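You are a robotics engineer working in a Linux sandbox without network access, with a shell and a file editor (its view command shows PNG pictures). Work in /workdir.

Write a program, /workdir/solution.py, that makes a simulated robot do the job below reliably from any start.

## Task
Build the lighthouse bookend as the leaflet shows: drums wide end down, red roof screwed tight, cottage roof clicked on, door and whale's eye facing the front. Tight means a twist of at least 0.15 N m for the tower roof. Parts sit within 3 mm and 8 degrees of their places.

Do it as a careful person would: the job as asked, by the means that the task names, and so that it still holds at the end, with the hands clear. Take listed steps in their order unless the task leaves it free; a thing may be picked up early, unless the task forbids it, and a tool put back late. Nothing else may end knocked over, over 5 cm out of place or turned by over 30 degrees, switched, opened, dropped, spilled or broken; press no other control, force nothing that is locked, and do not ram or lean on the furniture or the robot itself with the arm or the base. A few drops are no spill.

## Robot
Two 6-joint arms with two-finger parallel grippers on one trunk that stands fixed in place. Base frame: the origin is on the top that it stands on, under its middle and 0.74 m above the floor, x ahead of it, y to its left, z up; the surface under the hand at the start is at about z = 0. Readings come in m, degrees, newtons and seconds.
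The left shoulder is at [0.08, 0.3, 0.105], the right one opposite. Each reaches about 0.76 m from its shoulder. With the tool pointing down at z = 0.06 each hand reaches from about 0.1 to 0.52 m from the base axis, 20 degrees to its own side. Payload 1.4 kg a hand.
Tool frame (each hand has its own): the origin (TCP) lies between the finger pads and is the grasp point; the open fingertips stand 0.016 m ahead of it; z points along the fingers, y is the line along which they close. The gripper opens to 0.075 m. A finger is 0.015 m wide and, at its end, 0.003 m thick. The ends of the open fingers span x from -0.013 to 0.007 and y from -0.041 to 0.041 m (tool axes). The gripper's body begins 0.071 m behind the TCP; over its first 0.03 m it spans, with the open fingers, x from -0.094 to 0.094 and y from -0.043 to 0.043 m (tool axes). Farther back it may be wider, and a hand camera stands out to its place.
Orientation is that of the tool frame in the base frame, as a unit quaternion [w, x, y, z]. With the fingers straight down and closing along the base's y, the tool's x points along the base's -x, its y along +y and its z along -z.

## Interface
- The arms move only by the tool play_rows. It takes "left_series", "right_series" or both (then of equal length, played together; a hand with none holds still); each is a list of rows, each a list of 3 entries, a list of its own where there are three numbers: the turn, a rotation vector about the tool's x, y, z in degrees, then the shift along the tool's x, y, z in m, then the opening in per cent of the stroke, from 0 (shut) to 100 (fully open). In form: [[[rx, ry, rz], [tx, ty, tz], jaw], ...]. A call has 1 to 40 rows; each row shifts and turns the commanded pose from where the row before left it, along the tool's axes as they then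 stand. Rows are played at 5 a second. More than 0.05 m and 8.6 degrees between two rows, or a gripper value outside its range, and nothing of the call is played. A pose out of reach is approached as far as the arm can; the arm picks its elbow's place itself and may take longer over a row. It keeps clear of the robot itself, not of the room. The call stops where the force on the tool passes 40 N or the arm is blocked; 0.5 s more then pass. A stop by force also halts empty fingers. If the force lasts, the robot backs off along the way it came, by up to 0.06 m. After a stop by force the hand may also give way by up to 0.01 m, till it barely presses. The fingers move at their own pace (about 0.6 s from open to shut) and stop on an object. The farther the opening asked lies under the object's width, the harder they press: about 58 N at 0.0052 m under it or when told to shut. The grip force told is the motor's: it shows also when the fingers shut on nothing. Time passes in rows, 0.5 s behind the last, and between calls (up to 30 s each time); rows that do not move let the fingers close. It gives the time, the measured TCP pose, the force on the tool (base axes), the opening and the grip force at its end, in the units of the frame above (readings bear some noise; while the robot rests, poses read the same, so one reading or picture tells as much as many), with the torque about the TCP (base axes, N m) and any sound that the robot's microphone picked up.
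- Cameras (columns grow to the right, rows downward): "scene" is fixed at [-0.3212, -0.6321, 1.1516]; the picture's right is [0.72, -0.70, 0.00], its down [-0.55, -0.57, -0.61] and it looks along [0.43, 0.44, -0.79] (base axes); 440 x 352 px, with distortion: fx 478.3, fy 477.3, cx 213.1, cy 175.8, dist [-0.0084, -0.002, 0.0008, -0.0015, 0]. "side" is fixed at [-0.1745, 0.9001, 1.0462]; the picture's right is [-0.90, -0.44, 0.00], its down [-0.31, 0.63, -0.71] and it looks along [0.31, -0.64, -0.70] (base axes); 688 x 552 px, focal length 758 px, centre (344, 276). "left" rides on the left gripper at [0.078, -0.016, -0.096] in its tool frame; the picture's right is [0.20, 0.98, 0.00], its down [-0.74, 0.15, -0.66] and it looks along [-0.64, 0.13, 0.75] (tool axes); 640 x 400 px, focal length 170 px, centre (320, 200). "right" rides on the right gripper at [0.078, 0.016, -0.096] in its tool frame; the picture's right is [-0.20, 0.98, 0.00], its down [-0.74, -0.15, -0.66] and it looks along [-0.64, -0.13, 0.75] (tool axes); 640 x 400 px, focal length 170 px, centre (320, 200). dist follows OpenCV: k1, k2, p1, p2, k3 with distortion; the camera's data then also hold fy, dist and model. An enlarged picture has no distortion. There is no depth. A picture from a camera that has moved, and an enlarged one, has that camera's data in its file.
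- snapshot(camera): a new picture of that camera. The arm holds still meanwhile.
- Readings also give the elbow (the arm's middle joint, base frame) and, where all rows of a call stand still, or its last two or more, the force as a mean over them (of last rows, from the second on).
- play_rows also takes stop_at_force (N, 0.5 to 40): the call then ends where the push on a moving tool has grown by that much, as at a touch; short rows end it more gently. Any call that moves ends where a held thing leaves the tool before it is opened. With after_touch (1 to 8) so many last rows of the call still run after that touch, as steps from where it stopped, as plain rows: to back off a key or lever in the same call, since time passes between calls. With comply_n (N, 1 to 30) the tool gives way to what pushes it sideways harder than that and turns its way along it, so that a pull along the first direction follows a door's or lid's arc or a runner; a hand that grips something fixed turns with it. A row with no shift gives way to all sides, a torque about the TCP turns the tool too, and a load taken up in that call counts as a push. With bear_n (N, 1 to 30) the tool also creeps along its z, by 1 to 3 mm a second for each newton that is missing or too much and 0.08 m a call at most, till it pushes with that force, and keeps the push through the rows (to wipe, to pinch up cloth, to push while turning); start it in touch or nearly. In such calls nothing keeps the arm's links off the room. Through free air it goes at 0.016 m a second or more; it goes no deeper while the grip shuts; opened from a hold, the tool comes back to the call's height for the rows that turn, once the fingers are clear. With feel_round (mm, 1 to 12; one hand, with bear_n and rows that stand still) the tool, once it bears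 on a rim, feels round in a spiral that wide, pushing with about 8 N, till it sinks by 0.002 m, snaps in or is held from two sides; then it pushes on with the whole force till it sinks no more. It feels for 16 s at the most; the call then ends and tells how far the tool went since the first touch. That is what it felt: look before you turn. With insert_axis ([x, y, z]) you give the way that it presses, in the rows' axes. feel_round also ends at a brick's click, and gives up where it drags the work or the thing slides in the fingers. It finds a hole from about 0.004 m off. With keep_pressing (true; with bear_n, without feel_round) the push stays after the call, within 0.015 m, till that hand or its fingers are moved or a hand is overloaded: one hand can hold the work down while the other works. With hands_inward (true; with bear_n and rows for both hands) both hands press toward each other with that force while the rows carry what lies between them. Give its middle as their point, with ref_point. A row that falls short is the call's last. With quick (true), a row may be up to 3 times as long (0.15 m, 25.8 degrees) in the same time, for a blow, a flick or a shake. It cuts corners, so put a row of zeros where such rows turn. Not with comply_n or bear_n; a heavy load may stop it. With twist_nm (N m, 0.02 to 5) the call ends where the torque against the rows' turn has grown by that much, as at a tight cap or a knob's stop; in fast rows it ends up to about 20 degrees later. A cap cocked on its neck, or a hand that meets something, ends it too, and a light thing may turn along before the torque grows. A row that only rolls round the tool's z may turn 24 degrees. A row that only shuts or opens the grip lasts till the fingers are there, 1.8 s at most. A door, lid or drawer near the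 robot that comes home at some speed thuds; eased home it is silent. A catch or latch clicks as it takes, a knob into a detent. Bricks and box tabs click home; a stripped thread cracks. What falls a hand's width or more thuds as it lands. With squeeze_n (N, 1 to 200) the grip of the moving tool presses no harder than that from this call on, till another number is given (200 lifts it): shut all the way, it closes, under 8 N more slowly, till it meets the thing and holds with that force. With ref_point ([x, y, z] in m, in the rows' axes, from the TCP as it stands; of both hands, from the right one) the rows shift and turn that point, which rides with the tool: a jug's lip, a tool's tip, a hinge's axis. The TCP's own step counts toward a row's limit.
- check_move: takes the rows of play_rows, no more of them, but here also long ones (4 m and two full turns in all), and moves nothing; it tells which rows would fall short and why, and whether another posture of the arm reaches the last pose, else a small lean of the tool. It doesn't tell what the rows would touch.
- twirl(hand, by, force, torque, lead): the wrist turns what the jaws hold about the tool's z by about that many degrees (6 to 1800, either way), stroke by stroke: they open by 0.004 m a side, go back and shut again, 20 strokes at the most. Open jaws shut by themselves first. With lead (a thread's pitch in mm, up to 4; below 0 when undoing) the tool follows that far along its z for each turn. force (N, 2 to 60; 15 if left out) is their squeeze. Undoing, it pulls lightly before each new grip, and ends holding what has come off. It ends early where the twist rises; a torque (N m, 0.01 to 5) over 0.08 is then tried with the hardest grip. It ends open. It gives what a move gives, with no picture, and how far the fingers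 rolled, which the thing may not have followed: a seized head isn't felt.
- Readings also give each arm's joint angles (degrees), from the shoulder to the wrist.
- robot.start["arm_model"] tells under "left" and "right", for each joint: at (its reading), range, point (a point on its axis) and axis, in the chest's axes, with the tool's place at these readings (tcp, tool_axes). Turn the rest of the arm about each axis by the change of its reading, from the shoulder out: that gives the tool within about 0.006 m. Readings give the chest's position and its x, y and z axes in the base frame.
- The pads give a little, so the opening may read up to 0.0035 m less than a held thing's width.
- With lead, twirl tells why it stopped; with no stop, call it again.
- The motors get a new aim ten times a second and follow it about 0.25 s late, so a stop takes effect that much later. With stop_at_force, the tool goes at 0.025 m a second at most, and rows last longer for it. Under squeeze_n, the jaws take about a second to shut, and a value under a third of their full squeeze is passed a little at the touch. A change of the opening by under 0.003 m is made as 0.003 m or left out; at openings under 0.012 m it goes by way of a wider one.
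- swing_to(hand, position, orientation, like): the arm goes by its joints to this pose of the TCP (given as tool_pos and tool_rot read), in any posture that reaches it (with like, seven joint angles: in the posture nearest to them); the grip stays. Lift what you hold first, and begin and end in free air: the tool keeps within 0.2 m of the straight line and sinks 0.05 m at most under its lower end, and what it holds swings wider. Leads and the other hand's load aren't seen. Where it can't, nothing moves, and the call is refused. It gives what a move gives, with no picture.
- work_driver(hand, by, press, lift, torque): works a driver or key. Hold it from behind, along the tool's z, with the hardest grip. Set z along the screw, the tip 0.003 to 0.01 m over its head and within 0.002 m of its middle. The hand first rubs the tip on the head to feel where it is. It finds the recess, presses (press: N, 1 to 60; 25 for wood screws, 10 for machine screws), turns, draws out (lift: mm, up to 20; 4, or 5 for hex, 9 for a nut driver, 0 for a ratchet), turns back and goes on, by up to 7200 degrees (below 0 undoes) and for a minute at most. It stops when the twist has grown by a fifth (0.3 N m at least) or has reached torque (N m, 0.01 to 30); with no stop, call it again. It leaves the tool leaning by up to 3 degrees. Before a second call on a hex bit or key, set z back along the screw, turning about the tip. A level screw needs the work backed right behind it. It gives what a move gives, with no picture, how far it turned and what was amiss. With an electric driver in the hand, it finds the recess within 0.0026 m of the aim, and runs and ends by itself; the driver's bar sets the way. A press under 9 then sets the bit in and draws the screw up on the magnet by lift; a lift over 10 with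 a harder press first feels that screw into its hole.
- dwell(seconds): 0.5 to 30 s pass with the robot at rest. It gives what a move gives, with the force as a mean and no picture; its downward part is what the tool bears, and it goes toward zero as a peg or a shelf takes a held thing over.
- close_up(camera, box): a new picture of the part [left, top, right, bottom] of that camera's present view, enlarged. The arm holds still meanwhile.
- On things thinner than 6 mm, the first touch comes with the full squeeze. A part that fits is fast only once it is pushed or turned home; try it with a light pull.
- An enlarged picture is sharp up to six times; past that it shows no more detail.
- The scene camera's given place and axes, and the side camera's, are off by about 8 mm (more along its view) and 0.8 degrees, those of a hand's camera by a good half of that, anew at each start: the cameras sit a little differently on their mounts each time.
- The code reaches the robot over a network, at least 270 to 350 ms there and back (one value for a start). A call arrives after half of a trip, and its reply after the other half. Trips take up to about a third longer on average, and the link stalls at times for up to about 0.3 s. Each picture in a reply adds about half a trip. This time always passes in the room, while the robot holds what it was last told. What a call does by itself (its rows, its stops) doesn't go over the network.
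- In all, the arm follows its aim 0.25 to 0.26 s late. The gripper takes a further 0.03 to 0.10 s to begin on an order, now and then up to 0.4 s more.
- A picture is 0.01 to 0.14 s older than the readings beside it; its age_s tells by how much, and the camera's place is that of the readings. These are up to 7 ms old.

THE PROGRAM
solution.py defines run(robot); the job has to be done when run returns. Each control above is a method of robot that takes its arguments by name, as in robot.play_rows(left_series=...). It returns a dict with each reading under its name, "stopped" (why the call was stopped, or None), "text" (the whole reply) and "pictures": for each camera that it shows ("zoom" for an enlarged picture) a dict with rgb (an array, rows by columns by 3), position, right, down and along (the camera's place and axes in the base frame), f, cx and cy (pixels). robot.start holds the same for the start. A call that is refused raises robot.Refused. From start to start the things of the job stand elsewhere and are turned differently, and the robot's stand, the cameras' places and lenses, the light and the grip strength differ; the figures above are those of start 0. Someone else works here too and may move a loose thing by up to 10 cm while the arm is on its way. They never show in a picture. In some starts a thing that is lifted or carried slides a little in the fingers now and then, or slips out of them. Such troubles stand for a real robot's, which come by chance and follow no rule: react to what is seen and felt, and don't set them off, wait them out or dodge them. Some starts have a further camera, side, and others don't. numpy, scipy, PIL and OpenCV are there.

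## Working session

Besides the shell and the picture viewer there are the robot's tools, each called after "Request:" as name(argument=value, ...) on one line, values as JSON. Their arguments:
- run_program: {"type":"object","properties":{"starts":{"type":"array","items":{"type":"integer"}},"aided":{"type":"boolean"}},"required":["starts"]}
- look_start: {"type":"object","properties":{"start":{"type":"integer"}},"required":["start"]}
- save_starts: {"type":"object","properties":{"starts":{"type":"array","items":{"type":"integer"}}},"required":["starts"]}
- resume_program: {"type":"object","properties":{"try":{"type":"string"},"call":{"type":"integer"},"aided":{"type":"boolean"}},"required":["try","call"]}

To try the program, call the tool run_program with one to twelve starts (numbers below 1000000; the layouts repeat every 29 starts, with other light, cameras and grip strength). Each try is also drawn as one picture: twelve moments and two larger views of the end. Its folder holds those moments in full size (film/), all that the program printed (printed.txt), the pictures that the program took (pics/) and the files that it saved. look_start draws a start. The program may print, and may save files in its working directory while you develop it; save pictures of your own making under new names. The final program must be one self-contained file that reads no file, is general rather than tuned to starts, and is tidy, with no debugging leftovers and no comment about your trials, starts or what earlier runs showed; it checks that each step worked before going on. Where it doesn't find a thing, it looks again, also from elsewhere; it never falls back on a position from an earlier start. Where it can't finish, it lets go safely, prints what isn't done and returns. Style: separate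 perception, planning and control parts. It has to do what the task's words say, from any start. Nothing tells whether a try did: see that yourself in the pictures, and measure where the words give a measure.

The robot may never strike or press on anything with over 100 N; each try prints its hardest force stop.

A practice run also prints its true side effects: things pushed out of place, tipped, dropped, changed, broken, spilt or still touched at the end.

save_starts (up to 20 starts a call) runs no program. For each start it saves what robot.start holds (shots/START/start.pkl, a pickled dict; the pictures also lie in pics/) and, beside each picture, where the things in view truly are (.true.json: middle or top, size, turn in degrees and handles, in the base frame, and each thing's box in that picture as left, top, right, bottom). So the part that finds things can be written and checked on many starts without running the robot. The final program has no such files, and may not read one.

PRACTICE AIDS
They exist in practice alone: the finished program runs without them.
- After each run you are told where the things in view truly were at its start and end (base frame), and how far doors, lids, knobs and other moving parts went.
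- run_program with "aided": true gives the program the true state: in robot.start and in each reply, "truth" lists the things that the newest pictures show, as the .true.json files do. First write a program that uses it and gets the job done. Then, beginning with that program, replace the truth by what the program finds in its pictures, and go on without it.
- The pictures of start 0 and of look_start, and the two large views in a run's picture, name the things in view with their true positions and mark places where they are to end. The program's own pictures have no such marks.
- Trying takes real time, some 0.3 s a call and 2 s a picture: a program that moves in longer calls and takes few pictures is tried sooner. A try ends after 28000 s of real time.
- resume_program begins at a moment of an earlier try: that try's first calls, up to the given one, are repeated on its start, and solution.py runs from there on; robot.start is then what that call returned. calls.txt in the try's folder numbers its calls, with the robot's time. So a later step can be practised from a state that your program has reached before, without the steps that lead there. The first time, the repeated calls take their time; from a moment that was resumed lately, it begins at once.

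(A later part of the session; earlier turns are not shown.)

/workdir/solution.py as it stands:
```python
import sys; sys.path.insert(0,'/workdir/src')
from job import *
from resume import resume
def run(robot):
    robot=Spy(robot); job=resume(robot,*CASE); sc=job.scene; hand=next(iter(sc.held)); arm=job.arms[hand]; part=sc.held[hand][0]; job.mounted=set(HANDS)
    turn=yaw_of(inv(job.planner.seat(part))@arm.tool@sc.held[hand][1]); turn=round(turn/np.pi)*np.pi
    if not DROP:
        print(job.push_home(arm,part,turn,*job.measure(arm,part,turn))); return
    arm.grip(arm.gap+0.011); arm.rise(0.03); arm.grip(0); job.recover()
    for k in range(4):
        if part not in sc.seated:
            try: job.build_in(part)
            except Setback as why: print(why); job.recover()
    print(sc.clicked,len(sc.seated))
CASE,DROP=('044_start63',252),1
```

```bash
cd /workdir && kill 4721 4723 4724; cp -r src /tmp/src_bak10 && cp stub.py solution.py && cat stub.py && cat src/job.py
```

```text
import sys; sys.path.insert(0,'/workdir/src')
from job import *
from arm import *
from collections import Counter
from itertools import islice

SURVEY = [(-50, 0), (-35, -90), (0, 0), (35, 90), (55, 0)]
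SQUEEZE, FULL_SQUEEZE = 30, 200
TWIST = 0.28
MOST_GOES = 10


class Job:
    """Takes the steps of the leaflet one by one, and checks each."""

    def __init__(self, robot):
        self.robot = robot
        self.scene = Scene(robot.start)
        self.planner = Planner(self.scene)
        self.arms = {hand: Arm(robot, hand, self.scene) for hand in HANDS}
        self.mounted = set()
        self.attempt = None
        self.goes_in_hand = 0
        self.base_missed = False
        self.tight = False

    # Getting about

    def move(self, arm, goal):
        for route in islice(self.planner.routes(arm.hand, arm.joints, goal, arm.gap, self.arms[OTHER[arm.hand]].points), 8):
            if arm.can_travel(route):
                return arm.travel(route)
        raise Setback('the arm finds no way')

    def park(self, arm):
        if np.abs(arm.joints - PARKED[arm.hand]).max() > 0.2:
            self.move(arm, PARKED[arm.hand])

    def go(self, arm, goal):
        """Takes the hand to a posture by a clear route; the other arm makes room first."""
        self.park(self.arms[OTHER[arm.hand]])
        self.move(arm, goal)

    def approach(self, arm, T):
        """Goes to a pose. Near the base it first looks from above whether the base is still where it was."""
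        goal, before = ik(arm.hand, T), self.scene.poses[BASE]
        if margin(goal) < 0:
            raise Setback('a pose is out of reach')
        if np.linalg.norm(T[:2, 3] - before[:2, 3]) < 0.3 and T[2, 3] < ROD_TOP:
            self.go(arm, self.planner.overlook(arm.hand, goal))
            view = arm.view()
            if view.shows(inv(view.camera) @ before, DECK * UP):
                self.scene.find_base(view)
            if pose_gap(before, self.scene.poses[BASE]) > 0.015:
                return False
        self.go(arm, goal)
        return True

    # Looking

    def look_round(self, arm):
        """Looks for the base and all loose parts from where the hand is. Gives the view."""
        scene, view = self.scene, arm.view()
        if arm.hand not in self.mounted and scene.calibrate_fingers(view):
            self.mounted.add(arm.hand)
        fit = scene.find_base(view)
        log('survey', arm.hand, arm.hand in self.mounted, fit and fit.quality, np.degrees(scene.calibration.errors(arm.hand)[0]), scene.calibration.errors(arm.hand)[1] * 1e3)  # DEV
        if arm.hand in scene.calibrated:
            held = [part.whole for part, _ in scene.held.values()]
            scene.find_parts(view, [part for part in PARTS if part not in scene.seated + held])
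            scene.ground.see(view)
        return view

    def survey(self):
        """Raises both hands and looks all over the table with each."""
        for arm in self.arms.values():
            heading = arm.joints[0]
            arm.line(pose(tool_rot(heading, 0.5), arm.tool[:3, 3] + rot_z(heading) @ [-0.03, 0, 0.12]), 0.02)
            arm.travel([PARKED[arm.hand]])
        for arm in self.arms.values():
            postures = survey_postures(arm.hand, SURVEY)
            spare = survey_postures(arm.hand, [(-75, 45), (-75, -45), (-25, 45), (-25, -45), (15, -45)])
            while postures:
                arm.travel([postures[0]])
                self.look_round(arm)
                if arm.hand in self.scene.calibrated:
                    postures.pop(0)
                elif spare:
                    postures = postures[1:2] + [spare.pop(0)] + postures[2:] + postures[:1]
                else:
                    break
            arm.travel([PARKED[arm.hand]])
        log('found', np.array([self.scene.merit.get(p, 0) for p in PARTS]), len(self.scene.unsure))  # DEV
        if BASE not in self.scene.poses:
            raise Setback('the base is nowhere to be seen')

    def tour(self, postures):
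        """Takes the empty hands to these postures in turn, and gives each arm as it has got there."""
        for hand, q in postures:
            arm = self.arms[hand]
            if hand not in self.scene.held:
                arm.jaw = 100.0
            try:
                self.go(arm, q)
            except Setback:
                continue
            yield arm

    def hunt(self, part, place=None):
        """Looks for a part or the base from more and more places, until it is found."""
        scene = self.scene
        log('HUNT', part.name, place)  # DEV
        near = [] if place is None else self.planner.vantages(place)[:4]
        for arm in self.tour(near * (part is not BASE) + [(hand, q) for hand in HANDS for q in survey_postures(hand, SURVEY)]):
            view = self.look_round(arm)
            if part is BASE:
                if view.base is not None:
                    return
            elif part in scene.lost_at and view.base is not None and self.sits(part, view):
                loose = part is COTTAGE_ROOF and not scene.clicked
                return scene.set_place(part, self.planner.seat(part)) if loose else scene.set_seated(part)
            elif scene.knows(part):
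                return
        raise Setback(f'the {part.name} is nowhere to be seen')

    def measure(self, arm, part, turn):
        """Looks at the held part and the base in one picture. Gives the tool's pose that seats it, and how far off it is."""
        scene, view = self.scene, arm.view()
        picture = scene.see_held(view)
        if picture is None:
            raise Setback(f'the {part.name} is not seen in the fingers')
        fit = scene.find_base(view, [picture])
        keep('base', view.last, [(built_shape(tuple(scene.seated)), view.basefit.T)], view.own())  # DEV
        if fit is None:
            log('  no base', view.basefit.quality)  # DEV
            self.base_missed = True
            raise Setback('the base is not in sight')
        seat, grasp = view.camera @ fit.T @ part.seat, scene.held[arm.hand][1]
        miss = inv(seat) @ view.camera @ view.tool @ grasp
        turn = pose(rot_z(turn if part.turns else yaw_of(miss)))
        log('  aim', fit.quality, mm(miss @ inv(turn)), 'entry %.0f' % (threading_height(part) * 1e3), tru('base'), tru(part.name))  # DEV
        return seat @ turn @ inv(grasp), miss @ inv(turn)

    # Taking and setting down

    def hold_on(self, arm, part):
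        if arm.gap < 0.6 * min(width for width in part.widths if width):
            raise Setback(f'the {part.name} has slipped from the fingers')

    def check_held(self, arm):
        """Checks by the fingers and by eye that the part is still held, and measures how."""
        part, _ = self.scene.held[arm.hand]
        self.hold_on(arm, part)
        if self.scene.see_held(arm.view()) is None:
            raise Setback(f'the {part.name} is not seen in the fingers')

    def come_over(self, whole):
        """Brings a hand over the part and has a close look; plans anew where the part is not as it was.

        Gives the leg to go, or None where the part turns out to be on its seat."""
        scene = self.scene
        for _ in range(10):
            if not scene.knows(whole):
                self.hunt(whole, scene.poses[whole][:3, 3] if whole in scene.poses else scene.lost_at.get(whole))
            if whole in scene.seated:
                return None
            part = scene.form(whole)
            before, leg = scene.poses[part], (self.planner.next_leg if part is whole else self.planner.first_grip)(part)
            if leg is None:
                scene.lose(part, before[:3, 3])
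                raise Setback(f'the {part.name} cannot be reached')
            arm, grip = self.arms[leg.grasp.hand], grip_pose(part, *leg.grasp[1:])
            log('PICK', part.name, whole.forms.index(part), leg.grasp.hand, round(np.degrees(leg.grasp.lean)), leg.grasp.step, leg.cost)  # DEV
            if not arm.can_reach(before @ grip):
                self.planner.barred.append((arm.hand, before @ grip))
                continue
            self.attempt = (arm.hand, before @ grip)
            arm.jaw = 100 * opening(part, leg.grasp.step) / OPEN
            if not self.approach(arm, raised(before @ grip, LIFT)):
                continue
            view = arm.view()
            if not scene.find_again(part, view, 0.035):
                self.planner.failed.append(self.attempt)
                scene.lose(part, before[:3, 3])
                scene.find_parts(view, [whole])
                continue
            scene.ground.see(view)
            T, gap = scene.poses[part] @ grip, opening(part, leg.grasp.step)
            cost = self.planner.cost(self.planner.space_at(part, scene.poses[part], False), arm.hand, part, T, gap, False)
            if part not in scene.unsure and pose_gap(before, scene.poses[part]) < 0.04 and cost < leg.cost + 0.7:
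                if arm.can_reach(T):
                    return leg
        raise Setback(f'no hand gets over the {whole.name}')

    def close_on(self, arm, part, grasp, P):
        """Takes the open fingers the last bit of the way to the part at pose P, and grips it."""
        goal = P @ grip_pose(part, *grasp[1:])
        short = arm.settle(goal, 0.0013)
        log('  at part', short * 1e3, mm(inv(goal) @ arm.tool), np.array(arm.read('ft_force')))  # DEV
        if short > 0.006:
            raise Setback(f'the fingers do not get beside the {part.name}')
        arm.grip(0, squeeze_n=SQUEEZE)
        log('  gripped', arm.gap * 1e3, arm.read('gripper_force'), mm(inv(goal) @ arm.tool))  # DEV
        if abs(arm.gap + 0.001 - part.width(grasp.step * STEP)) > (0.004 if part is part.whole else 0.008):
            raise Setback(f'the fingers did not close on the {part.name} as they should')
        self.scene.held[arm.hand] = (part, inv(arm.tool) @ P)

    def take(self, part, grasp):
        """Grips the part under the hand and lifts it."""
        scene, arm, grip = self.scene, self.arms[grasp.hand], grip_pose(part, *grasp[1:])
        clear = part.height - part.tips + 0.006
        for _ in range(3):
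            before = scene.poses[part]
            arm.line(raised(before @ grip, clear), rest=1)
            if not scene.find_again(part, arm.view(), 0.008):
                raise Setback(f'the {part.name} is no longer under the hand')
            if pose_gap(raised(scene.poses[part] @ grip, clear), arm.tool) < 0.006:
                break
        P = scene.poses[part]
        arm.line(raised(P @ grip, clear - 0.002))
        self.close_on(arm, part, grasp, P)
        scene.forget(part)
        scene.lost_at.pop(part.whole, None)
        arm.line(raised(P @ grip, LIFT), 0.008)
        self.check_held(arm)

    def hand_over(self, giver):
        """Passes a part that was picked up as it had fallen to the other hand, which stands it up."""
        scene, taker, (form, _) = self.scene, self.arms[OTHER[giver.hand]], self.scene.held[giver.hand]
        part, (cost, T, grasp) = form.whole, self.planner.meeting(giver.hand, giver.gap)
        log('MEET', cost, grasp, T is not None and mm(T))  # DEV
        if cost == np.inf:
            raise Setback(f'the other hand cannot get at the {part.name}')
        self.attempt, grip = (giver.hand, T), grip_pose(part, *grasp[1:])
        self.go(giver, ik(giver.hand, T))
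        self.check_held(giver)
        P = giver.tool @ scene.held[giver.hand][1] @ form.frame
        taker.jaw = 100 * opening(part, grasp.step) / OPEN
        self.move(taker, ik(taker.hand, backed(P @ grip, STAND_OFF)))
        try:
            for back in (STAND_OFF, 0.045, 0.03):
                taker.line(backed(P @ grip, back), 0.006, rest=1)
                self.hold_on(giver, form)
                P = scene.see_offered(taker.view(), P, giver.gap)
                if P is None:
                    raise Setback(f'the other hand does not see the {part.name}')
            self.close_on(taker, part, grasp, P)
            del scene.held[giver.hand]
        finally:
            empty = giver if taker.hand in scene.held else taker
            if empty.jaw == 0:
                empty.grip(empty.gap + 0.011)
            empty.line(backed(empty.aim, 0.05), 0.008)
        scene.unsure.add(part)
        self.check_held(taker)
        self.put_by(taker)

    def let_go(self, arm, rise):
        """Opens the fingers a little and draws the hand straight up."""
        arm.grip(arm.gap + 0.011)
        self.scene.held.pop(arm.hand, None)
        arm.rise(rise)

    def set_down(self, arm, part, goal):
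        """Stands the held part on the table."""
        scene = self.scene
        self.attempt = (arm.hand, goal @ inv(scene.held[arm.hand][1]))
        if not self.approach(arm, raised(self.attempt[1], LIFT)):
            raise Setback('the base does not stay in its place')
        self.hold_on(arm, part)
        scene.see_held(arm.view())
        T = goal @ inv(scene.held[arm.hand][1])
        arm.line(raised(T, 0.014), 0.006)
        if not arm.touch_down(0.04):
            raise Setback(f'the {part.name} finds no ground')
        self.hold_on(arm, part)
        place = arm.tool @ scene.held[arm.hand][1]
        log('  set down', mm(inv(goal) @ place))  # DEV
        self.let_go(arm, LIFT)
        scene.set_place(part, place)
        scene.find_again(part, arm.view(), 0.015)

    # Building

    def come_to_seat(self, arm, part):
        """Brings the held part over its seat. Gives how it is turned there and the aim, or None where this grip won't do."""
        scene, entry = self.scene, threading_height(part)
        for _ in range(4):
            before, seat = scene.poses[BASE], self.planner.seat(part)
            cost, goal = self.planner.best_turn(arm.hand, seat, arm.gap + 0.019, True)
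            log('PUT', cost)  # DEV
            if cost == np.inf:
                return None
            self.attempt = (arm.hand, goal @ inv(scene.held[arm.hand][1]))
            if self.approach(arm, raised(self.attempt[1], entry + HOVER)):
                self.hold_on(arm, part)
                turn = yaw_of(inv(seat) @ goal)
                aim, _ = self.measure(arm, part, turn)
                if pose_gap(before, scene.poses[BASE]) < 0.02 and pose_gap(aim, self.attempt[1]) < 0.03:
                    return turn, aim
        raise Setback('the base does not stay in its place')

    def steer(self, arm, goal):
        """Where to aim so that the held part makes up for most of its way to where the tool's pose `goal` would have it."""
        grasp = self.scene.held[arm.hand][1]
        now, told, wanted = (T @ grasp for T in (arm.tool, arm.aim, goal))
        return pose(wanted[:3, :3], told[:3, 3] + (wanted - now)[:3, 3] * [0.75, 0.75, 1.0]) @ inv(grasp)

    def line_up(self, arm, part, turn, aim):
        """Brings the held part down to just above what it goes on or in, and mends the aim step by step."""
        entry = threading_height(part)
        for height in (0.010, 0.005, 0.002, 0.002, 0.002):
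            arm.swirl(self.steer(arm, raised(aim, entry + height)), (0.003, 0.002), 11)
            self.hold_on(arm, part)
            aim, miss = self.measure(arm, part, turn)
            if height < 0.003 and np.linalg.norm(miss[:2, 3]) < 0.0012:
                break
        return aim

    def insert(self, arm, part, turn, aim):
        """Lowers the held part onto its seat, rubbing it in; where it bears on a rim, lifts it and tries in wider circles."""
        entry = threading_height(part)
        for width in (1.0, 1.25, 1.5):
            aim = self.line_up(arm, part, turn, aim)
            goal = self.steer(arm, raised(aim, entry - 0.006))
            for _ in range(2):
                arm.swirl(goal, width * np.array([0.0015, 0.0022, 0.0028, 0.003, 0.002]), 30)
                self.hold_on(arm, part)
                aim, miss = self.measure(arm, part, turn)
                if not -0.0035 < miss[2, 3] - entry < 0.004:
                    break
                goal = self.steer(arm, raised(aim, miss[2, 3]))
            if (self.push_home if part.turns else self.slide_down)(arm, part, turn, aim, miss):
                return
            arm.line(raised(arm.aim, aim[2, 3] + entry + 0.014 - arm.aim[2, 3]), 0.006)
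            if miss[2, 3] > entry + 0.004:
                break
        raise Setback(f'the {part.name} does not go onto its seat')

    def push_home(self, arm, part, turn, aim, miss):
        """Presses the whale, the cottage or its roof home, harder each time. Tells whether it went.

        The wrist gives under a hard push, so the next one starts with the part leaning as far the other way."""
        arm.grip(0, squeeze_n=FULL_SQUEEZE)
        for force in (6, 22, 28, 30) if part is COTTAGE_ROOF else (8, 16, 24):
            entered = miss[2, 3] < threading_height(part) - 0.002
            if not entered and (force > 10 or np.linalg.norm(miss[:2, 3]) > 0.0012):
                break
            if force > 22:
                arm.line(self.steer(arm, between(arm.tool, raised(aim, miss[2, 3]), 2.0)), 0.002, rest=1)
            if force > 10 or miss[2, 3] > 0.002:
                arm.press(force)
                aim, miss = self.measure(arm, part, turn)
            if (self.scene.clicked and miss[2, 3] < 0.0022) if part is COTTAGE_ROOF else miss[2, 3] < 0.0012:
                return True
        return False

    def slide_down(self, arm, part, turn, aim, miss):
        """Takes a part of the tower down the rod as far as the hand can follow. Tells whether it is on the rod."""
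        sunk = threading_height(part) - miss[2, 3]
        if part is TOWER_ROOF:
            return sunk > 0.003 and np.linalg.norm(miss[:2, 3]) < 0.002
        if sunk < 0.0035:
            return False
        start = arm.tool[2, 3]
        arm.line(raised(aim, release_height(part, aim)), 0.005, rest=1)
        return start - arm.tool[2, 3] > min(0.008, start - arm.aim[2, 3] - 0.004)

    def sits(self, part, view):
        """Tells whether this view shows the part on its seat, the right way round."""
        off = self.scene.off_seat(part, view)
        if off is None:
            return False
        slack = 0.006 if part is TOWER_ROOF and not self.tight else 0.0022
        turned = part.turns and abs(yaw_of(off)) > 0.12
        return bool(np.linalg.norm(off[:2, 3]) < 0.0027 and -0.0025 < off[2, 3] < slack and off[2, 2] > 0.99 and not turned)

    def confirm(self, arm, part):
        """Checks, from several sides if need be, that a part that was let go sits on its seat."""
        sits = self.sits(part, arm.view())
        if part in RINGS:
            arm.rise(ROD_TOP + 0.025 - arm.aim[2, 3])
        place = self.planner.seat(part)[:3, 3]
        if not (sits or any(self.sits(part, other.view()) for other in self.tour(self.planner.vantages(place)[:4]))):
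            self.scene.lose(part, place)
            raise Setback(f'the {part.name} is not on its seat')
        self.scene.set_seated(part)

    def build_in(self, part):
        """One go at getting a part onto its seat, or onto a spot from which that can be done."""
        scene = self.scene
        if not scene.held:
            leg, self.goes_in_hand = self.come_over(part), 0
            if leg is None:
                return
            self.take(scene.form(part), leg.grasp)
            if leg.goal is not None and np.linalg.norm(leg.goal[:3, 3] - self.planner.seat(part)[:3, 3]) > 0.03:
                return self.set_down(self.arms[leg.grasp.hand], part, leg.goal)
        (hand, (form, _)), = scene.held.items()
        arm = self.arms[hand]
        self.goes_in_hand += 1
        if form is not part and self.goes_in_hand <= 2:
            return self.hand_over(arm)
        plan = self.come_to_seat(arm, part) if self.goes_in_hand <= 2 and part not in scene.unsure else None
        if plan is None:
            return self.put_by(arm)
        self.insert(arm, part, *plan)
        self.let_go(arm, 0.03)
        self.confirm(arm, part)

    def put_by(self, arm):
        """Sets down what the hand holds on a free spot."""
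        part, _ = self.scene.held[arm.hand]
        goal = self.planner.resting_place(arm.hand, arm.gap + 0.011)
        if goal is None:
            raise Setback(f'there is no place to set the {part.name} down')
        self.set_down(arm, part, goal)

    def tighten(self):
        """Screws the roof down stroke by stroke, till it sits on the lantern and takes the twist twice running."""
        scene, part = self.scene, TOWER_ROOF
        cost, grasp, sweep = self.planner.stroke(self.planner.seat(part))
        log('SCREW', cost, grasp, np.degrees(sweep))  # DEV
        if cost == np.inf:
            raise Setback('no hand can turn the tower roof')
        arm, grip, before = self.arms[grasp.hand], grip_pose(part, *grasp[1:]), scene.poses[BASE]
        self.attempt = (arm.hand, self.planner.seat(part) @ grip)
        arm.jaw = 100 * opening(part, 0) / OPEN
        self.go(arm, ik(arm.hand, raised(self.attempt[1], HOVER + 0.01)))
        stops = 0
        for stroke in range(int(5 * 2 * np.pi / sweep) + 4):
            view = arm.view()
            off = scene.off_seat(part, view)
            if off is None or pose_gap(before, scene.poses[BASE]) > 0.02:
                self.base_missed = view.base is None
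                raise Setback('the tower roof is not where it was')
            if stops >= 2:
                break
            axis = (view.camera @ view.base @ part.seat @ off)[:3, 3]
            goal = upright(*axis, yaw_of(self.planner.seat(part))) @ grip
            if stroke == 0:
                arm.line(raised(goal, 0.03))
            arm.settle(goal, 0.0012)
            arm.grip(0, squeeze_n=FULL_SQUEEZE)
            if abs(arm.gap + 0.001 - part.width(0)) > 0.004:
                raise Setback('the fingers did not close on the tower roof as they should')
            start = arm.aim
            arm.line(raised(start, -0.002))
            free = arm.swivel(axis, -sweep, 0.09, twist_nm=TWIST)
            stops = stops + 1 if not free and 'torque' in str(scene.reply['stopped']) else 0
            turned = (yaw_of(start @ inv(arm.aim)) + 1) % (2 * np.pi) - 1
            log('  stroke', free, np.degrees(turned), np.array(arm.read('torque')), extra(scene.reply))  # DEV
            arm.grip(0.046)
            arm.swivel(axis, turned, 0.13)
        arm.rise(0.04)
        self.tight = stops >= 2 and off[2, 3] < 0.001
        if not self.tight:
            raise Setback('the tower roof is not tight')

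    def review(self):
        """Looks over the island once more; a part that is no longer on its seat has to be put on again."""
        doubtful = [WHALE, COTTAGE_ROOF]
        for arm in self.tour(self.planner.vantages(self.planner.seat(COTTAGE_ROOF)[:3, 3])[:6]):
            view = arm.view()
            doubtful = [part for part in doubtful if not self.sits(part, view)]
            if not doubtful:
                return
        for part in doubtful:
            self.scene.seated.remove(part)
            self.scene.lose(part, self.planner.seat(part)[:3, 3])
        raise Setback(f'the {doubtful[0].name} is no longer on its seat')

    # Setbacks and the whole

    def withdraw(self):
        """Takes the hands out of the work, and finds out what they still hold."""
        scene = self.scene
        if self.attempt:
            self.planner.failed.append(self.attempt)
        self.attempt = None
        for arm in self.arms.values():
            part, _ = scene.held.get(arm.hand, (None, None))
            if part is None and arm.jaw == 0:
                arm.grip(arm.gap + 0.011)
            by_rod = np.linalg.norm(arm.tool[:2, 3] - self.planner.seat(TOWER_ROOF)[:2, 3]) < 0.05
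            arm.rise((ROD_TOP + 0.035 if by_rod else 0.1) - arm.tool[2, 3])
            if part and arm.gap < 0.004:
                log('LOST', part.name, arm.gap, tru(part.name))  # DEV
                scene.lose(part, at_height(arm.tool[:2, 3], 0.0))
                del scene.held[arm.hand]
                arm.grip(OPEN)

    def recover(self):
        """After a setback: withdraws, and looks for the base if it was missed."""
        self.withdraw()
        if self.base_missed:
            self.hunt(BASE)
        self.base_missed = False

    def remaining(self):
        return [part for part in PARTS if part not in self.scene.seated]

    def work(self):
        """Does the next open step again and again, till all is done or one step has taken too many goes."""
        goes, set_back = Counter(), False
        while True:
            step = (self.remaining() + ['tighten'] * (not self.tight) + ['review'])[0]
            goes[step] += 1
            if goes[step] > MOST_GOES:
                raise Setback('a step has failed too often')
            try:
                if set_back:
                    self.recover()
                set_back = False
                if step == 'review':
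                    return self.review()
                self.tighten() if step == 'tighten' else self.build_in(step)
            except (Setback, self.robot.Refused) as why:
                log('SETBACK', why)  # DEV
                print('Setback:', why)
                set_back = True

    def finish(self):
        """Sets down what is still held and takes the hands clear."""
        for arm in self.arms.values():
            for _ in range(3 * (BASE in self.scene.poses)):
                try:
                    if self.attempt:
                        self.withdraw()
                    if arm.hand in self.scene.held:
                        self.put_by(arm)
                    self.park(arm)
                    break
                except (Setback, self.robot.Refused) as why:
                    print('Setback:', why)


def run(robot):
    robot = Spy(robot)  # DEV
    job = Job(robot)
    try:
        job.survey()
        job.work()
        job.attempt = None
    except (Setback, robot.Refused) as why:
        print('Stopped:', why)
    job.finish()
    undone = [f'the {part.name} is not in place' for part in job.remaining()] + ['the tower roof is not tight'] * (not job.tight)
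    print('Not done: ' + '; '.join(undone) if undone else 'The bookend is built.')
```

Request:
run_program(starts=[80,98,90,88,89,91,92,93], aided=true)

```text
start 80: the program ran to its end; ended at 1192 s after 666 calls; force stops 0; side effects: none; picture: runs/048_start80/film.png
truly, at the start (base frame, m): bookend base middle [0.373, -0.182, 0.083], turned 1.0 degrees; rock disc middle [0.115, -0.052, 0.007], turned 152.0 degrees; large red drum middle [0.298, 0.181, 0.018], turned -100.0 degrees; large white drum middle [0.284, 0.098, 0.018], turned -100.0 degrees; small red drum middle [0.269, 0.014, 0.016], turned -100.0 degrees; small white drum middle [0.21, 0.197, 0.016], turned -100.0 degrees; gallery disc middle [0.171, -0.171, 0.006], turned 79.0 degrees; lantern drum middle [0.374, 0.027, 0.016], turned -110.0 degrees; toy cottage middle [0.238, -0.443, 0.023], turned -148.0 degrees; toy whale middle [0.265, -0.54, 0.027], turned -69.0 degrees; tower roof middle [0.392, 0.141, 0.022], turned -175.0 degrees; cottage roof middle [0.326, -0.391, 0.017], turned -69.0 degrees; island tray middle [0.319, -0.458, 0.01], turned -69.0 degrees; tower tray middle [0.284, 0.098, 0.006], turned -100.0 degrees; lighthouse bookend leaflet middle [0.624, -0.15, 0.133], turned -90.0 degrees
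truly, at the end (base frame, m): bookend base middle [0.373, -0.182, 0.083], turned 1.0 degrees; rock disc middle [0.351, -0.165, 0.031], turned 66.0 degrees; large red drum middle [0.351, -0.164, 0.05], turned 142.0 degrees; large white drum middle [0.192, -0.08, 0.012], turned -75.0 degrees; small red drum middle [0.269, 0.014, 0.016], turned -100.0 degrees; small white drum middle [0.21, 0.197, 0.016], turned -100.0 degrees; gallery disc middle [0.171, -0.171, 0.006], turned 79.0 degrees; lantern drum middle [0.374, 0.027, 0.016], turned -110.0 degrees; toy cottage middle [0.438, -0.155, 0.041], turned 1.0 degrees; toy whale middle [0.416, -0.219, 0.031], turned 1.0 degrees; tower roof middle [0.392, 0.141, 0.022], turned -175.0 degrees; cottage roof middle [0.438, -0.155, 0.061], turned 1.0 degrees; island tray middle [0.319, -0.458, 0.01], turned -69.0 degrees; tower tray middle [0.284, 0.097, 0.006], turned -100.0 degrees
Setback: the rock disc has slipped from the fingers
Setback: the large white drum has slipped from the fingers
Setback: no hand gets over the large white drum
Setback: no hand gets over the large white drum
Setback: no hand gets over the large white drum
Setback: no hand gets over the large white drum
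Setback: no hand gets over the large white drum
Setback: no hand gets over the large white drum
Setback: no hand gets over the large white drum
Stopped: a step has failed too often
Not done: the large white drum is not in place; the small red drum is not in place; the small white drum is not in place; the gallery disc is not in place; the lantern drum is not in place; the tower roof is not in place; the tower roof is not tight

start 98: the program ran to its end; ended at 1609 s after 1049 calls; force stops 0; side effects: none; picture: runs/048_start98/film.png
truly, at the start (base frame, m): bookend base middle [0.248, 0.124, 0.083], turned -161.0 degrees; rock disc middle [0.172, 0.305, 0.007], turned -40.0 degrees; large red drum middle [0.288, 0.544, 0.018], turned -94.0 degrees; large white drum middle [0.281, 0.459, 0.018], turned -94.0 degrees; small red drum middle [0.275, 0.375, 0.016], turned -94.0 degrees; small white drum middle [0.218, 0.566, 0.016], turned -5.0 degrees; gallery disc middle [0.104, 0.502, 0.006], turned -6.0 degrees; lantern drum middle [0.368, 0.41, 0.016], turned -94.0 degrees; toy cottage middle [0.231, -0.076, 0.023], turned -93.0 degrees; toy whale middle [0.249, -0.133, 0.025], turned 26.0 degrees; tower roof middle [0.374, 0.496, 0.022], turned -94.0 degrees; cottage roof middle [0.359, -0.104, 0.017], turned -114.0 degrees; lighthouse bookend leaflet middle [0.611, 0.259, 0.133], turned -88.0 degrees; island tray middle [0.307, -0.141, 0.01], turned -93.0 degrees; tower tray middle [0.281, 0.459, 0.006], turned -94.0 degrees
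truly, at the end (base frame, m): bookend base middle [0.256, 0.117, 0.083], turned -162.0 degrees; rock disc middle [0.283, 0.107, 0.031], turned -142.0 degrees; large red drum middle [0.283, 0.107, 0.05], turned 142.0 degrees; large white drum middle [0.283, 0.107, 0.074], turned -151.0 degrees; small red drum middle [0.283, 0.107, 0.096], turned 177.0 degrees; small white drum middle [0.283, 0.107, 0.116], turned -138.0 degrees; gallery disc middle [0.283, 0.107, 0.131], turned -40.0 degrees; lantern drum middle [0.283, 0.107, 0.147], turned -148.0 degrees; toy cottage middle [0.202, 0.072, 0.041], turned -162.0 degrees; toy whale middle [0.204, 0.14, 0.031], turned -162.0 degrees; tower roof middle [0.283, 0.107, 0.172], turned 164.0 degrees; cottage roof middle [0.202, 0.072, 0.061], turned -162.0 degrees; tower tray middle [0.281, 0.459, 0.006], turned -94.0 degrees; island tray middle [0.307, -0.141, 0.01], turned -93.0 degrees
Setback: the fingers do not get beside the rock disc
The bookend is built.

start 90: the program ran to its end; ended at 798 s after 534 calls; force stops 0; side effects: none; picture: runs/048_start90/film.png
truly, at the start (base frame, m): bookend base middle [0.392, 0.256, 0.083], turned -80.0 degrees; rock disc middle [0.156, 0.269, 0.007], turned 75.0 degrees; large red drum middle [0.355, 0.615, 0.018], turned -90.0 degrees; large white drum middle [0.339, 0.52, 0.018], turned 153.0 degrees; small red drum middle [0.355, 0.445, 0.016], turned -90.0 degrees; small white drum middle [0.265, 0.615, 0.016], turned -90.0 degrees; gallery disc middle [0.236, 0.741, 0.006], turned 145.0 degrees; lantern drum middle [0.445, 0.487, 0.016], turned -90.0 degrees; toy cottage middle [0.185, -0.03, 0.023], turned -79.0 degrees; toy whale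 middle [0.208, -0.145, 0.027], turned -79.0 degrees; tower roof middle [0.445, 0.573, 0.022], turned -90.0 degrees; cottage roof middle [0.293, -0.009, 0.017], turned -79.0 degrees; tower tray middle [0.355, 0.53, 0.006], turned -90.0 degrees; island tray middle [0.275, -0.074, 0.01], turned -79.0 degrees
truly, at the end (base frame, m): bookend base middle [0.392, 0.256, 0.083], turned -80.0 degrees; rock disc middle [0.156, 0.269, 0.007], turned 75.0 degrees; large red drum middle [0.355, 0.615, 0.018], turned -90.0 degrees; large white drum middle [0.339, 0.52, 0.018], turned 153.0 degrees; small red drum middle [0.355, 0.445, 0.016], turned -90.0 degrees; small white drum middle [0.265, 0.615, 0.016], turned -90.0 degrees; gallery disc middle [0.236, 0.741, 0.006], turned 145.0 degrees; lantern drum middle [0.445, 0.487, 0.016], turned -90.0 degrees; toy cottage middle [0.185, -0.03, 0.023], turned -79.0 degrees; toy whale middle [0.256, 0.132, 0.019], turned -120.0 degrees; tower roof middle [0.445, 0.573, 0.022], turned -90.0 degrees; cottage roof middle [0.293, -0.009, 0.017], turned -79.0 degrees; tower tray middle [0.355, 0.53, 0.006], turned -90.0 degrees
Stopped: a step has failed too often
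Not done: the whale is not in place; the cottage is not in place; the cottage roof is not in place; the rock disc is not in place; the large red drum is not in place; the large white drum is not in place; the small red drum is not in place; the small white drum is not in place; the gallery disc is not in place; the lantern drum is not in place; the tower roof is not in place; the tower roof is not tight

start 88: the program ran to its end; ended at 1195 s after 835 calls; force stops 0; side effects: none; picture: runs/048_start88/film.png
truly, at the start (base frame, m): bookend base middle [0.202, -0.072, 0.083], turned 157.0 degrees; rock disc middle [0.479, -0.075, 0.007], turned -76.0 degrees; large red drum middle [0.348, 0.325, 0.018], turned -100.0 degrees; large white drum middle [0.334, 0.241, 0.018], turned -100.0 degrees; small red drum middle [0.319, 0.157, 0.016], turned -100.0 degrees; small white drum middle [0.259, 0.34, 0.016], turned -100.0 degrees; gallery disc middle [0.245, 0.256, 0.012], turned -100.0 degrees; lantern drum middle [0.415, 0.183, 0.016], turned -100.0 degrees; toy cottage middle [0.211, -0.341, 0.023], turned -107.0 degrees; toy whale middle [0.245, -0.404, 0.025], turned 13.0 degrees; tower roof middle [0.424, 0.284, 0.022], turned 66.0 degrees; cottage roof middle [0.355, -0.327, 0.017], turned -128.0 degrees; tower tray middle [0.334, 0.241, 0.006], turned -100.0 degrees; island tray middle [0.315, -0.38, 0.01], turned -81.0 degrees; lighthouse bookend leaflet middle [0.631, -0.058, 0.133], turned -90.0 degrees
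truly, at the end (base frame, m): bookend base middle [0.203, -0.073, 0.083], turned 157.0 degrees; rock disc middle [0.216, -0.098, 0.031], turned -69.0 degrees; large red drum middle [0.216, -0.098, 0.05], turned -154.0 degrees; large white drum middle [0.216, -0.098, 0.074], turned -140.0 degrees; small red drum middle [0.216, -0.098, 0.096], turned 162.0 degrees; small white drum middle [0.216, -0.097, 0.116], turned 148.0 degrees; gallery disc middle [0.216, -0.098, 0.131], turned -105.0 degrees; lantern drum middle [0.216, -0.097, 0.147], turned 115.0 degrees; toy cottage middle [0.132, -0.07, 0.041], turned 157.0 degrees; toy whale middle [0.179, -0.021, 0.031], turned 157.0 degrees; tower roof middle [0.216, -0.098, 0.172], turned -4.0 degrees; cottage roof middle [0.132, -0.07, 0.061], turned -22.0 degrees; island tray middle [0.315, -0.38, 0.01], turned -81.0 degrees; tower tray middle [0.334, 0.241, 0.006], turned -100.0 degrees
The bookend is built.

start 89: the program ran to its end; ended at 1247 s after 864 calls; force stops 0; side effects: none; picture: runs/048_start89/film.png
truly, at the start (base frame, m): bookend base middle [0.163, -0.056, 0.083], turned 80.0 degrees; rock disc middle [0.14, 0.131, 0.007], turned 141.0 degrees; large red drum middle [0.369, 0.317, 0.018], turned -14.0 degrees; large white drum middle [0.355, 0.23, 0.018], turned -90.0 degrees; small red drum middle [0.355, 0.145, 0.016], turned -90.0 degrees; small white drum middle [0.265, 0.315, 0.016], turned -90.0 degrees; gallery disc middle [0.333, -0.005, 0.006], turned 111.0 degrees; lantern drum middle [0.456, 0.202, 0.016], turned -161.0 degrees; toy cottage middle [0.208, -0.328, 0.023], turned -82.0 degrees; toy whale middle [0.225, -0.445, 0.027], turned -82.0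 degrees; tower roof middle [0.445, 0.273, 0.022], turned -90.0 degrees; cottage roof middle [0.317, -0.313, 0.017], turned -82.0 degrees; tower tray middle [0.355, 0.23, 0.006], turned -90.0 degrees; island tray middle [0.296, -0.376, 0.01], turned -82.0 degrees; lighthouse bookend leaflet middle [0.624, -0.05, 0.133], turned -90.0 degrees
truly, at the end (base frame, m): bookend base middle [0.163, -0.056, 0.083], turned 80.0 degrees; rock disc middle [0.142, -0.074, 0.031], turned 62.0 degrees; large red drum middle [0.142, -0.074, 0.05], turned 156.0 degrees; large white drum middle [0.141, -0.074, 0.074], turned 171.0 degrees; small red drum middle [0.141, -0.074, 0.096], turned -176.0 degrees; small white drum middle [0.141, -0.074, 0.116], turned 102.0 degrees; gallery disc middle [0.141, -0.074, 0.131], turned 40.0 degrees; lantern drum middle [0.141, -0.074, 0.147], turned 101.0 degrees; toy cottage middle [0.149, 0.014, 0.041], turned 79.0 degrees; toy whale middle [0.208, -0.021, 0.031], turned 80.0 degrees; tower roof middle [0.141, -0.074, 0.172], turned 157.0 degrees; cottage roof middle [0.149, 0.014, 0.061], turned 78.0 degrees; island tray middle [0.295, -0.376, 0.01], turned -82.0 degrees; tower tray middle [0.355, 0.23, 0.006], turned -90.0 degrees
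The bookend is built.

start 91: the program ran to its end; ended at 1197 s after 803 calls; force stops 0; side effects: none; picture: runs/048_start91/film.png
truly, at the start (base frame, m): bookend base middle [0.261, -0.023, 0.083], turned 178.0 degrees; rock disc middle [0.443, 0.002, 0.007], turned 5.0 degrees; large red drum middle [0.355, 0.315, 0.018], turned -90.0 degrees; large white drum middle [0.355, 0.23, 0.018], turned -90.0 degrees; small red drum middle [0.355, 0.145, 0.016], turned -90.0 degrees; small white drum middle [0.265, 0.315, 0.016], turned -90.0 degrees; gallery disc middle [0.147, 0.193, 0.006], turned 91.0 degrees; lantern drum middle [0.445, 0.187, 0.016], turned -90.0 degrees; toy cottage middle [0.22, -0.21, 0.023], turned 162.0 degrees; toy whale middle [0.222, -0.319, 0.027], turned -86.0 degrees; tower roof middle [0.445, 0.273, 0.022], turned -90.0 degrees; cottage roof middle [0.331, -0.204, 0.017], turned 130.0 degrees; tower tray middle [0.355, 0.23, 0.006], turned -90.0 degrees; island tray middle [0.298, -0.256, 0.01], turned -86.0 degrees; lighthouse bookend leaflet middle [0.629, -0.04, 0.133], turned -90.0 degrees
truly, at the end (base frame, m): bookend base middle [0.26, -0.023, 0.083], turned 178.0 degrees; rock disc middle [0.282, -0.042, 0.031], turned 123.0 degrees; large red drum middle [0.281, -0.042, 0.05], turned -152.0 degrees; large white drum middle [0.282, -0.042, 0.074], turned -135.0 degrees; small red drum middle [0.282, -0.042, 0.096], turned -106.0 degrees; small white drum middle [0.282, -0.042, 0.116], turned 179.0 degrees; gallery disc middle [0.282, -0.042, 0.131], turned -92.0 degrees; lantern drum middle [0.282, -0.042, 0.147], turned -137.0 degrees; toy cottage middle [0.193, -0.047, 0.041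], turned 178.0 degrees; toy whale middle [0.219, 0.016, 0.031], turned 179.0 degrees; tower roof middle [0.282, -0.042, 0.172], turned 123.0 degrees; cottage roof middle [0.193, -0.047, 0.061], turned 179.0 degrees; island tray middle [0.298, -0.256, 0.01], turned -86.0 degrees; tower tray middle [0.355, 0.23, 0.006], turned -90.0 degrees
The bookend is built.

start 92: the program ran to its end; ended at 1481 s after 1000 calls; force stops 0; side effects: none; picture: runs/048_start92/film.png
truly, at the start (base frame, m): bookend base middle [0.255, 0.0, 0.083], turned 10.0 degrees; rock disc middle [0.289, -0.136, 0.007], turned 12.0 degrees; large red drum middle [0.338, 0.345, 0.018], turned -86.0 degrees; large white drum middle [0.344, 0.26, 0.018], turned -86.0 degrees; small red drum middle [0.359, 0.185, 0.016], turned -68.0 degrees; small white drum middle [0.248, 0.338, 0.016], turned -86.0 degrees; gallery disc middle [0.617, 0.184, 0.006], turned -170.0 degrees; lantern drum middle [0.437, 0.223, 0.016], turned -86.0 degrees; toy cottage middle [0.204, -0.254, 0.023], turned -22.0 degrees; toy whale middle [0.206, -0.384, 0.027], turned -89.0 degrees; tower roof middle [0.431, 0.309, 0.022], turned -86.0 degrees; cottage roof middle [0.318, -0.239, 0.017], turned -134.0 degrees; tower tray middle [0.344, 0.26, 0.006], turned -86.0 degrees; island tray middle [0.285, -0.325, 0.01], turned -89.0 degrees; lighthouse bookend leaflet middle [0.624, -0.097, 0.133], turned -89.0 degrees
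truly, at the end (base frame, m): bookend base middle [0.254, 0.0, 0.083], turned 10.0 degrees; rock disc middle [0.229, 0.014, 0.031], turned 21.0 degrees; large red drum middle [0.229, 0.014, 0.05], turned -171.0 degrees; large white drum middle [0.229, 0.014, 0.074], turned -137.0 degrees; small red drum middle [0.229, 0.014, 0.096], turned -102.0 degrees; small white drum middle [0.229, 0.013, 0.116], turned 154.0 degrees; gallery disc middle [0.229, 0.013, 0.131], turned 125.0 degrees; lantern drum middle [0.229, 0.014, 0.147], turned -136.0 degrees; toy cottage middle [0.314, 0.037, 0.041], turned 10.0 degrees; toy whale middle [0.302, -0.03, 0.031], turned 10.0 degrees; tower roof middle [0.229, 0.014, 0.172], turned 168.0 degrees; cottage roof middle [0.314, 0.037, 0.061], turned -170.0 degrees; island tray middle [0.285, -0.325, 0.01], turned -89.0 degrees; tower tray middle [0.344, 0.26, 0.006], turned -86.0 degrees
The bookend is built.

start 93: the program ran to its end; ended at 1488 s after 952 calls; force stops 0; side effects: none; picture: runs/048_start93/film.png
truly, at the start (base frame, m): bookend base middle [0.361, -0.056, 0.083], turned -178.0 degrees; rock disc middle [0.278, 0.054, 0.007], turned 89.0 degrees; large red drum middle [0.348, 0.307, 0.018], turned -138.0 degrees; large white drum middle [0.357, 0.215, 0.018], turned -99.0 degrees; small red drum middle [0.339, 0.137, 0.016], turned -157.0 degrees; small white drum middle [0.252, 0.313, 0.016], turned -120.0 degrees; gallery disc middle [0.317, 0.451, 0.006], turned 17.0 degrees; lantern drum middle [0.445, 0.187, 0.016], turned -90.0 degrees; toy cottage middle [0.225, -0.298, 0.023], turned -91.0 degrees; toy whale middle [0.231, -0.363, 0.025], turned -127.0 degrees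; tower roof middle [0.445, 0.273, 0.022], turned -90.0 degrees; cottage roof middle [0.333, -0.279, 0.017], turned 172.0 degrees; tower tray middle [0.355, 0.23, 0.006], turned -90.0 degrees; island tray middle [0.304, -0.36, 0.01], turned -91.0 degrees; lighthouse bookend leaflet middle [0.624, -0.05, 0.133], turned -90.0 degrees
truly, at the end (base frame, m): bookend base middle [0.361, -0.056, 0.083], turned -178.0 degrees; rock disc middle [0.384, -0.074, 0.031], turned 35.0 degrees; large red drum middle [0.384, -0.074, 0.05], turned -166.0 degrees; large white drum middle [0.384, -0.073, 0.074], turned -171.0 degrees; small red drum middle [0.384, -0.074, 0.096], turned 113.0 degrees; small white drum middle [0.384, -0.074, 0.116], turned -118.0 degrees; gallery disc middle [0.384, -0.074, 0.131], turned 17.0 degrees; lantern drum middle [0.384, -0.074, 0.147], turned -118.0 degrees; toy cottage middle [0.296, -0.085, 0.041], turned -178.0 degrees; toy whale middle [0.317, -0.02, 0.031], turned -178.0 degrees; tower roof middle [0.384, -0.074, 0.172], turned -113.0 degrees; cottage roof middle [0.296, -0.085, 0.061], turned 2.0 degrees; island tray middle [0.304, -0.36, 0.01], turned -91.0 degrees; tower tray middle [0.355, 0.23, 0.006], turned -90.0 degrees
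The bookend is built.
```

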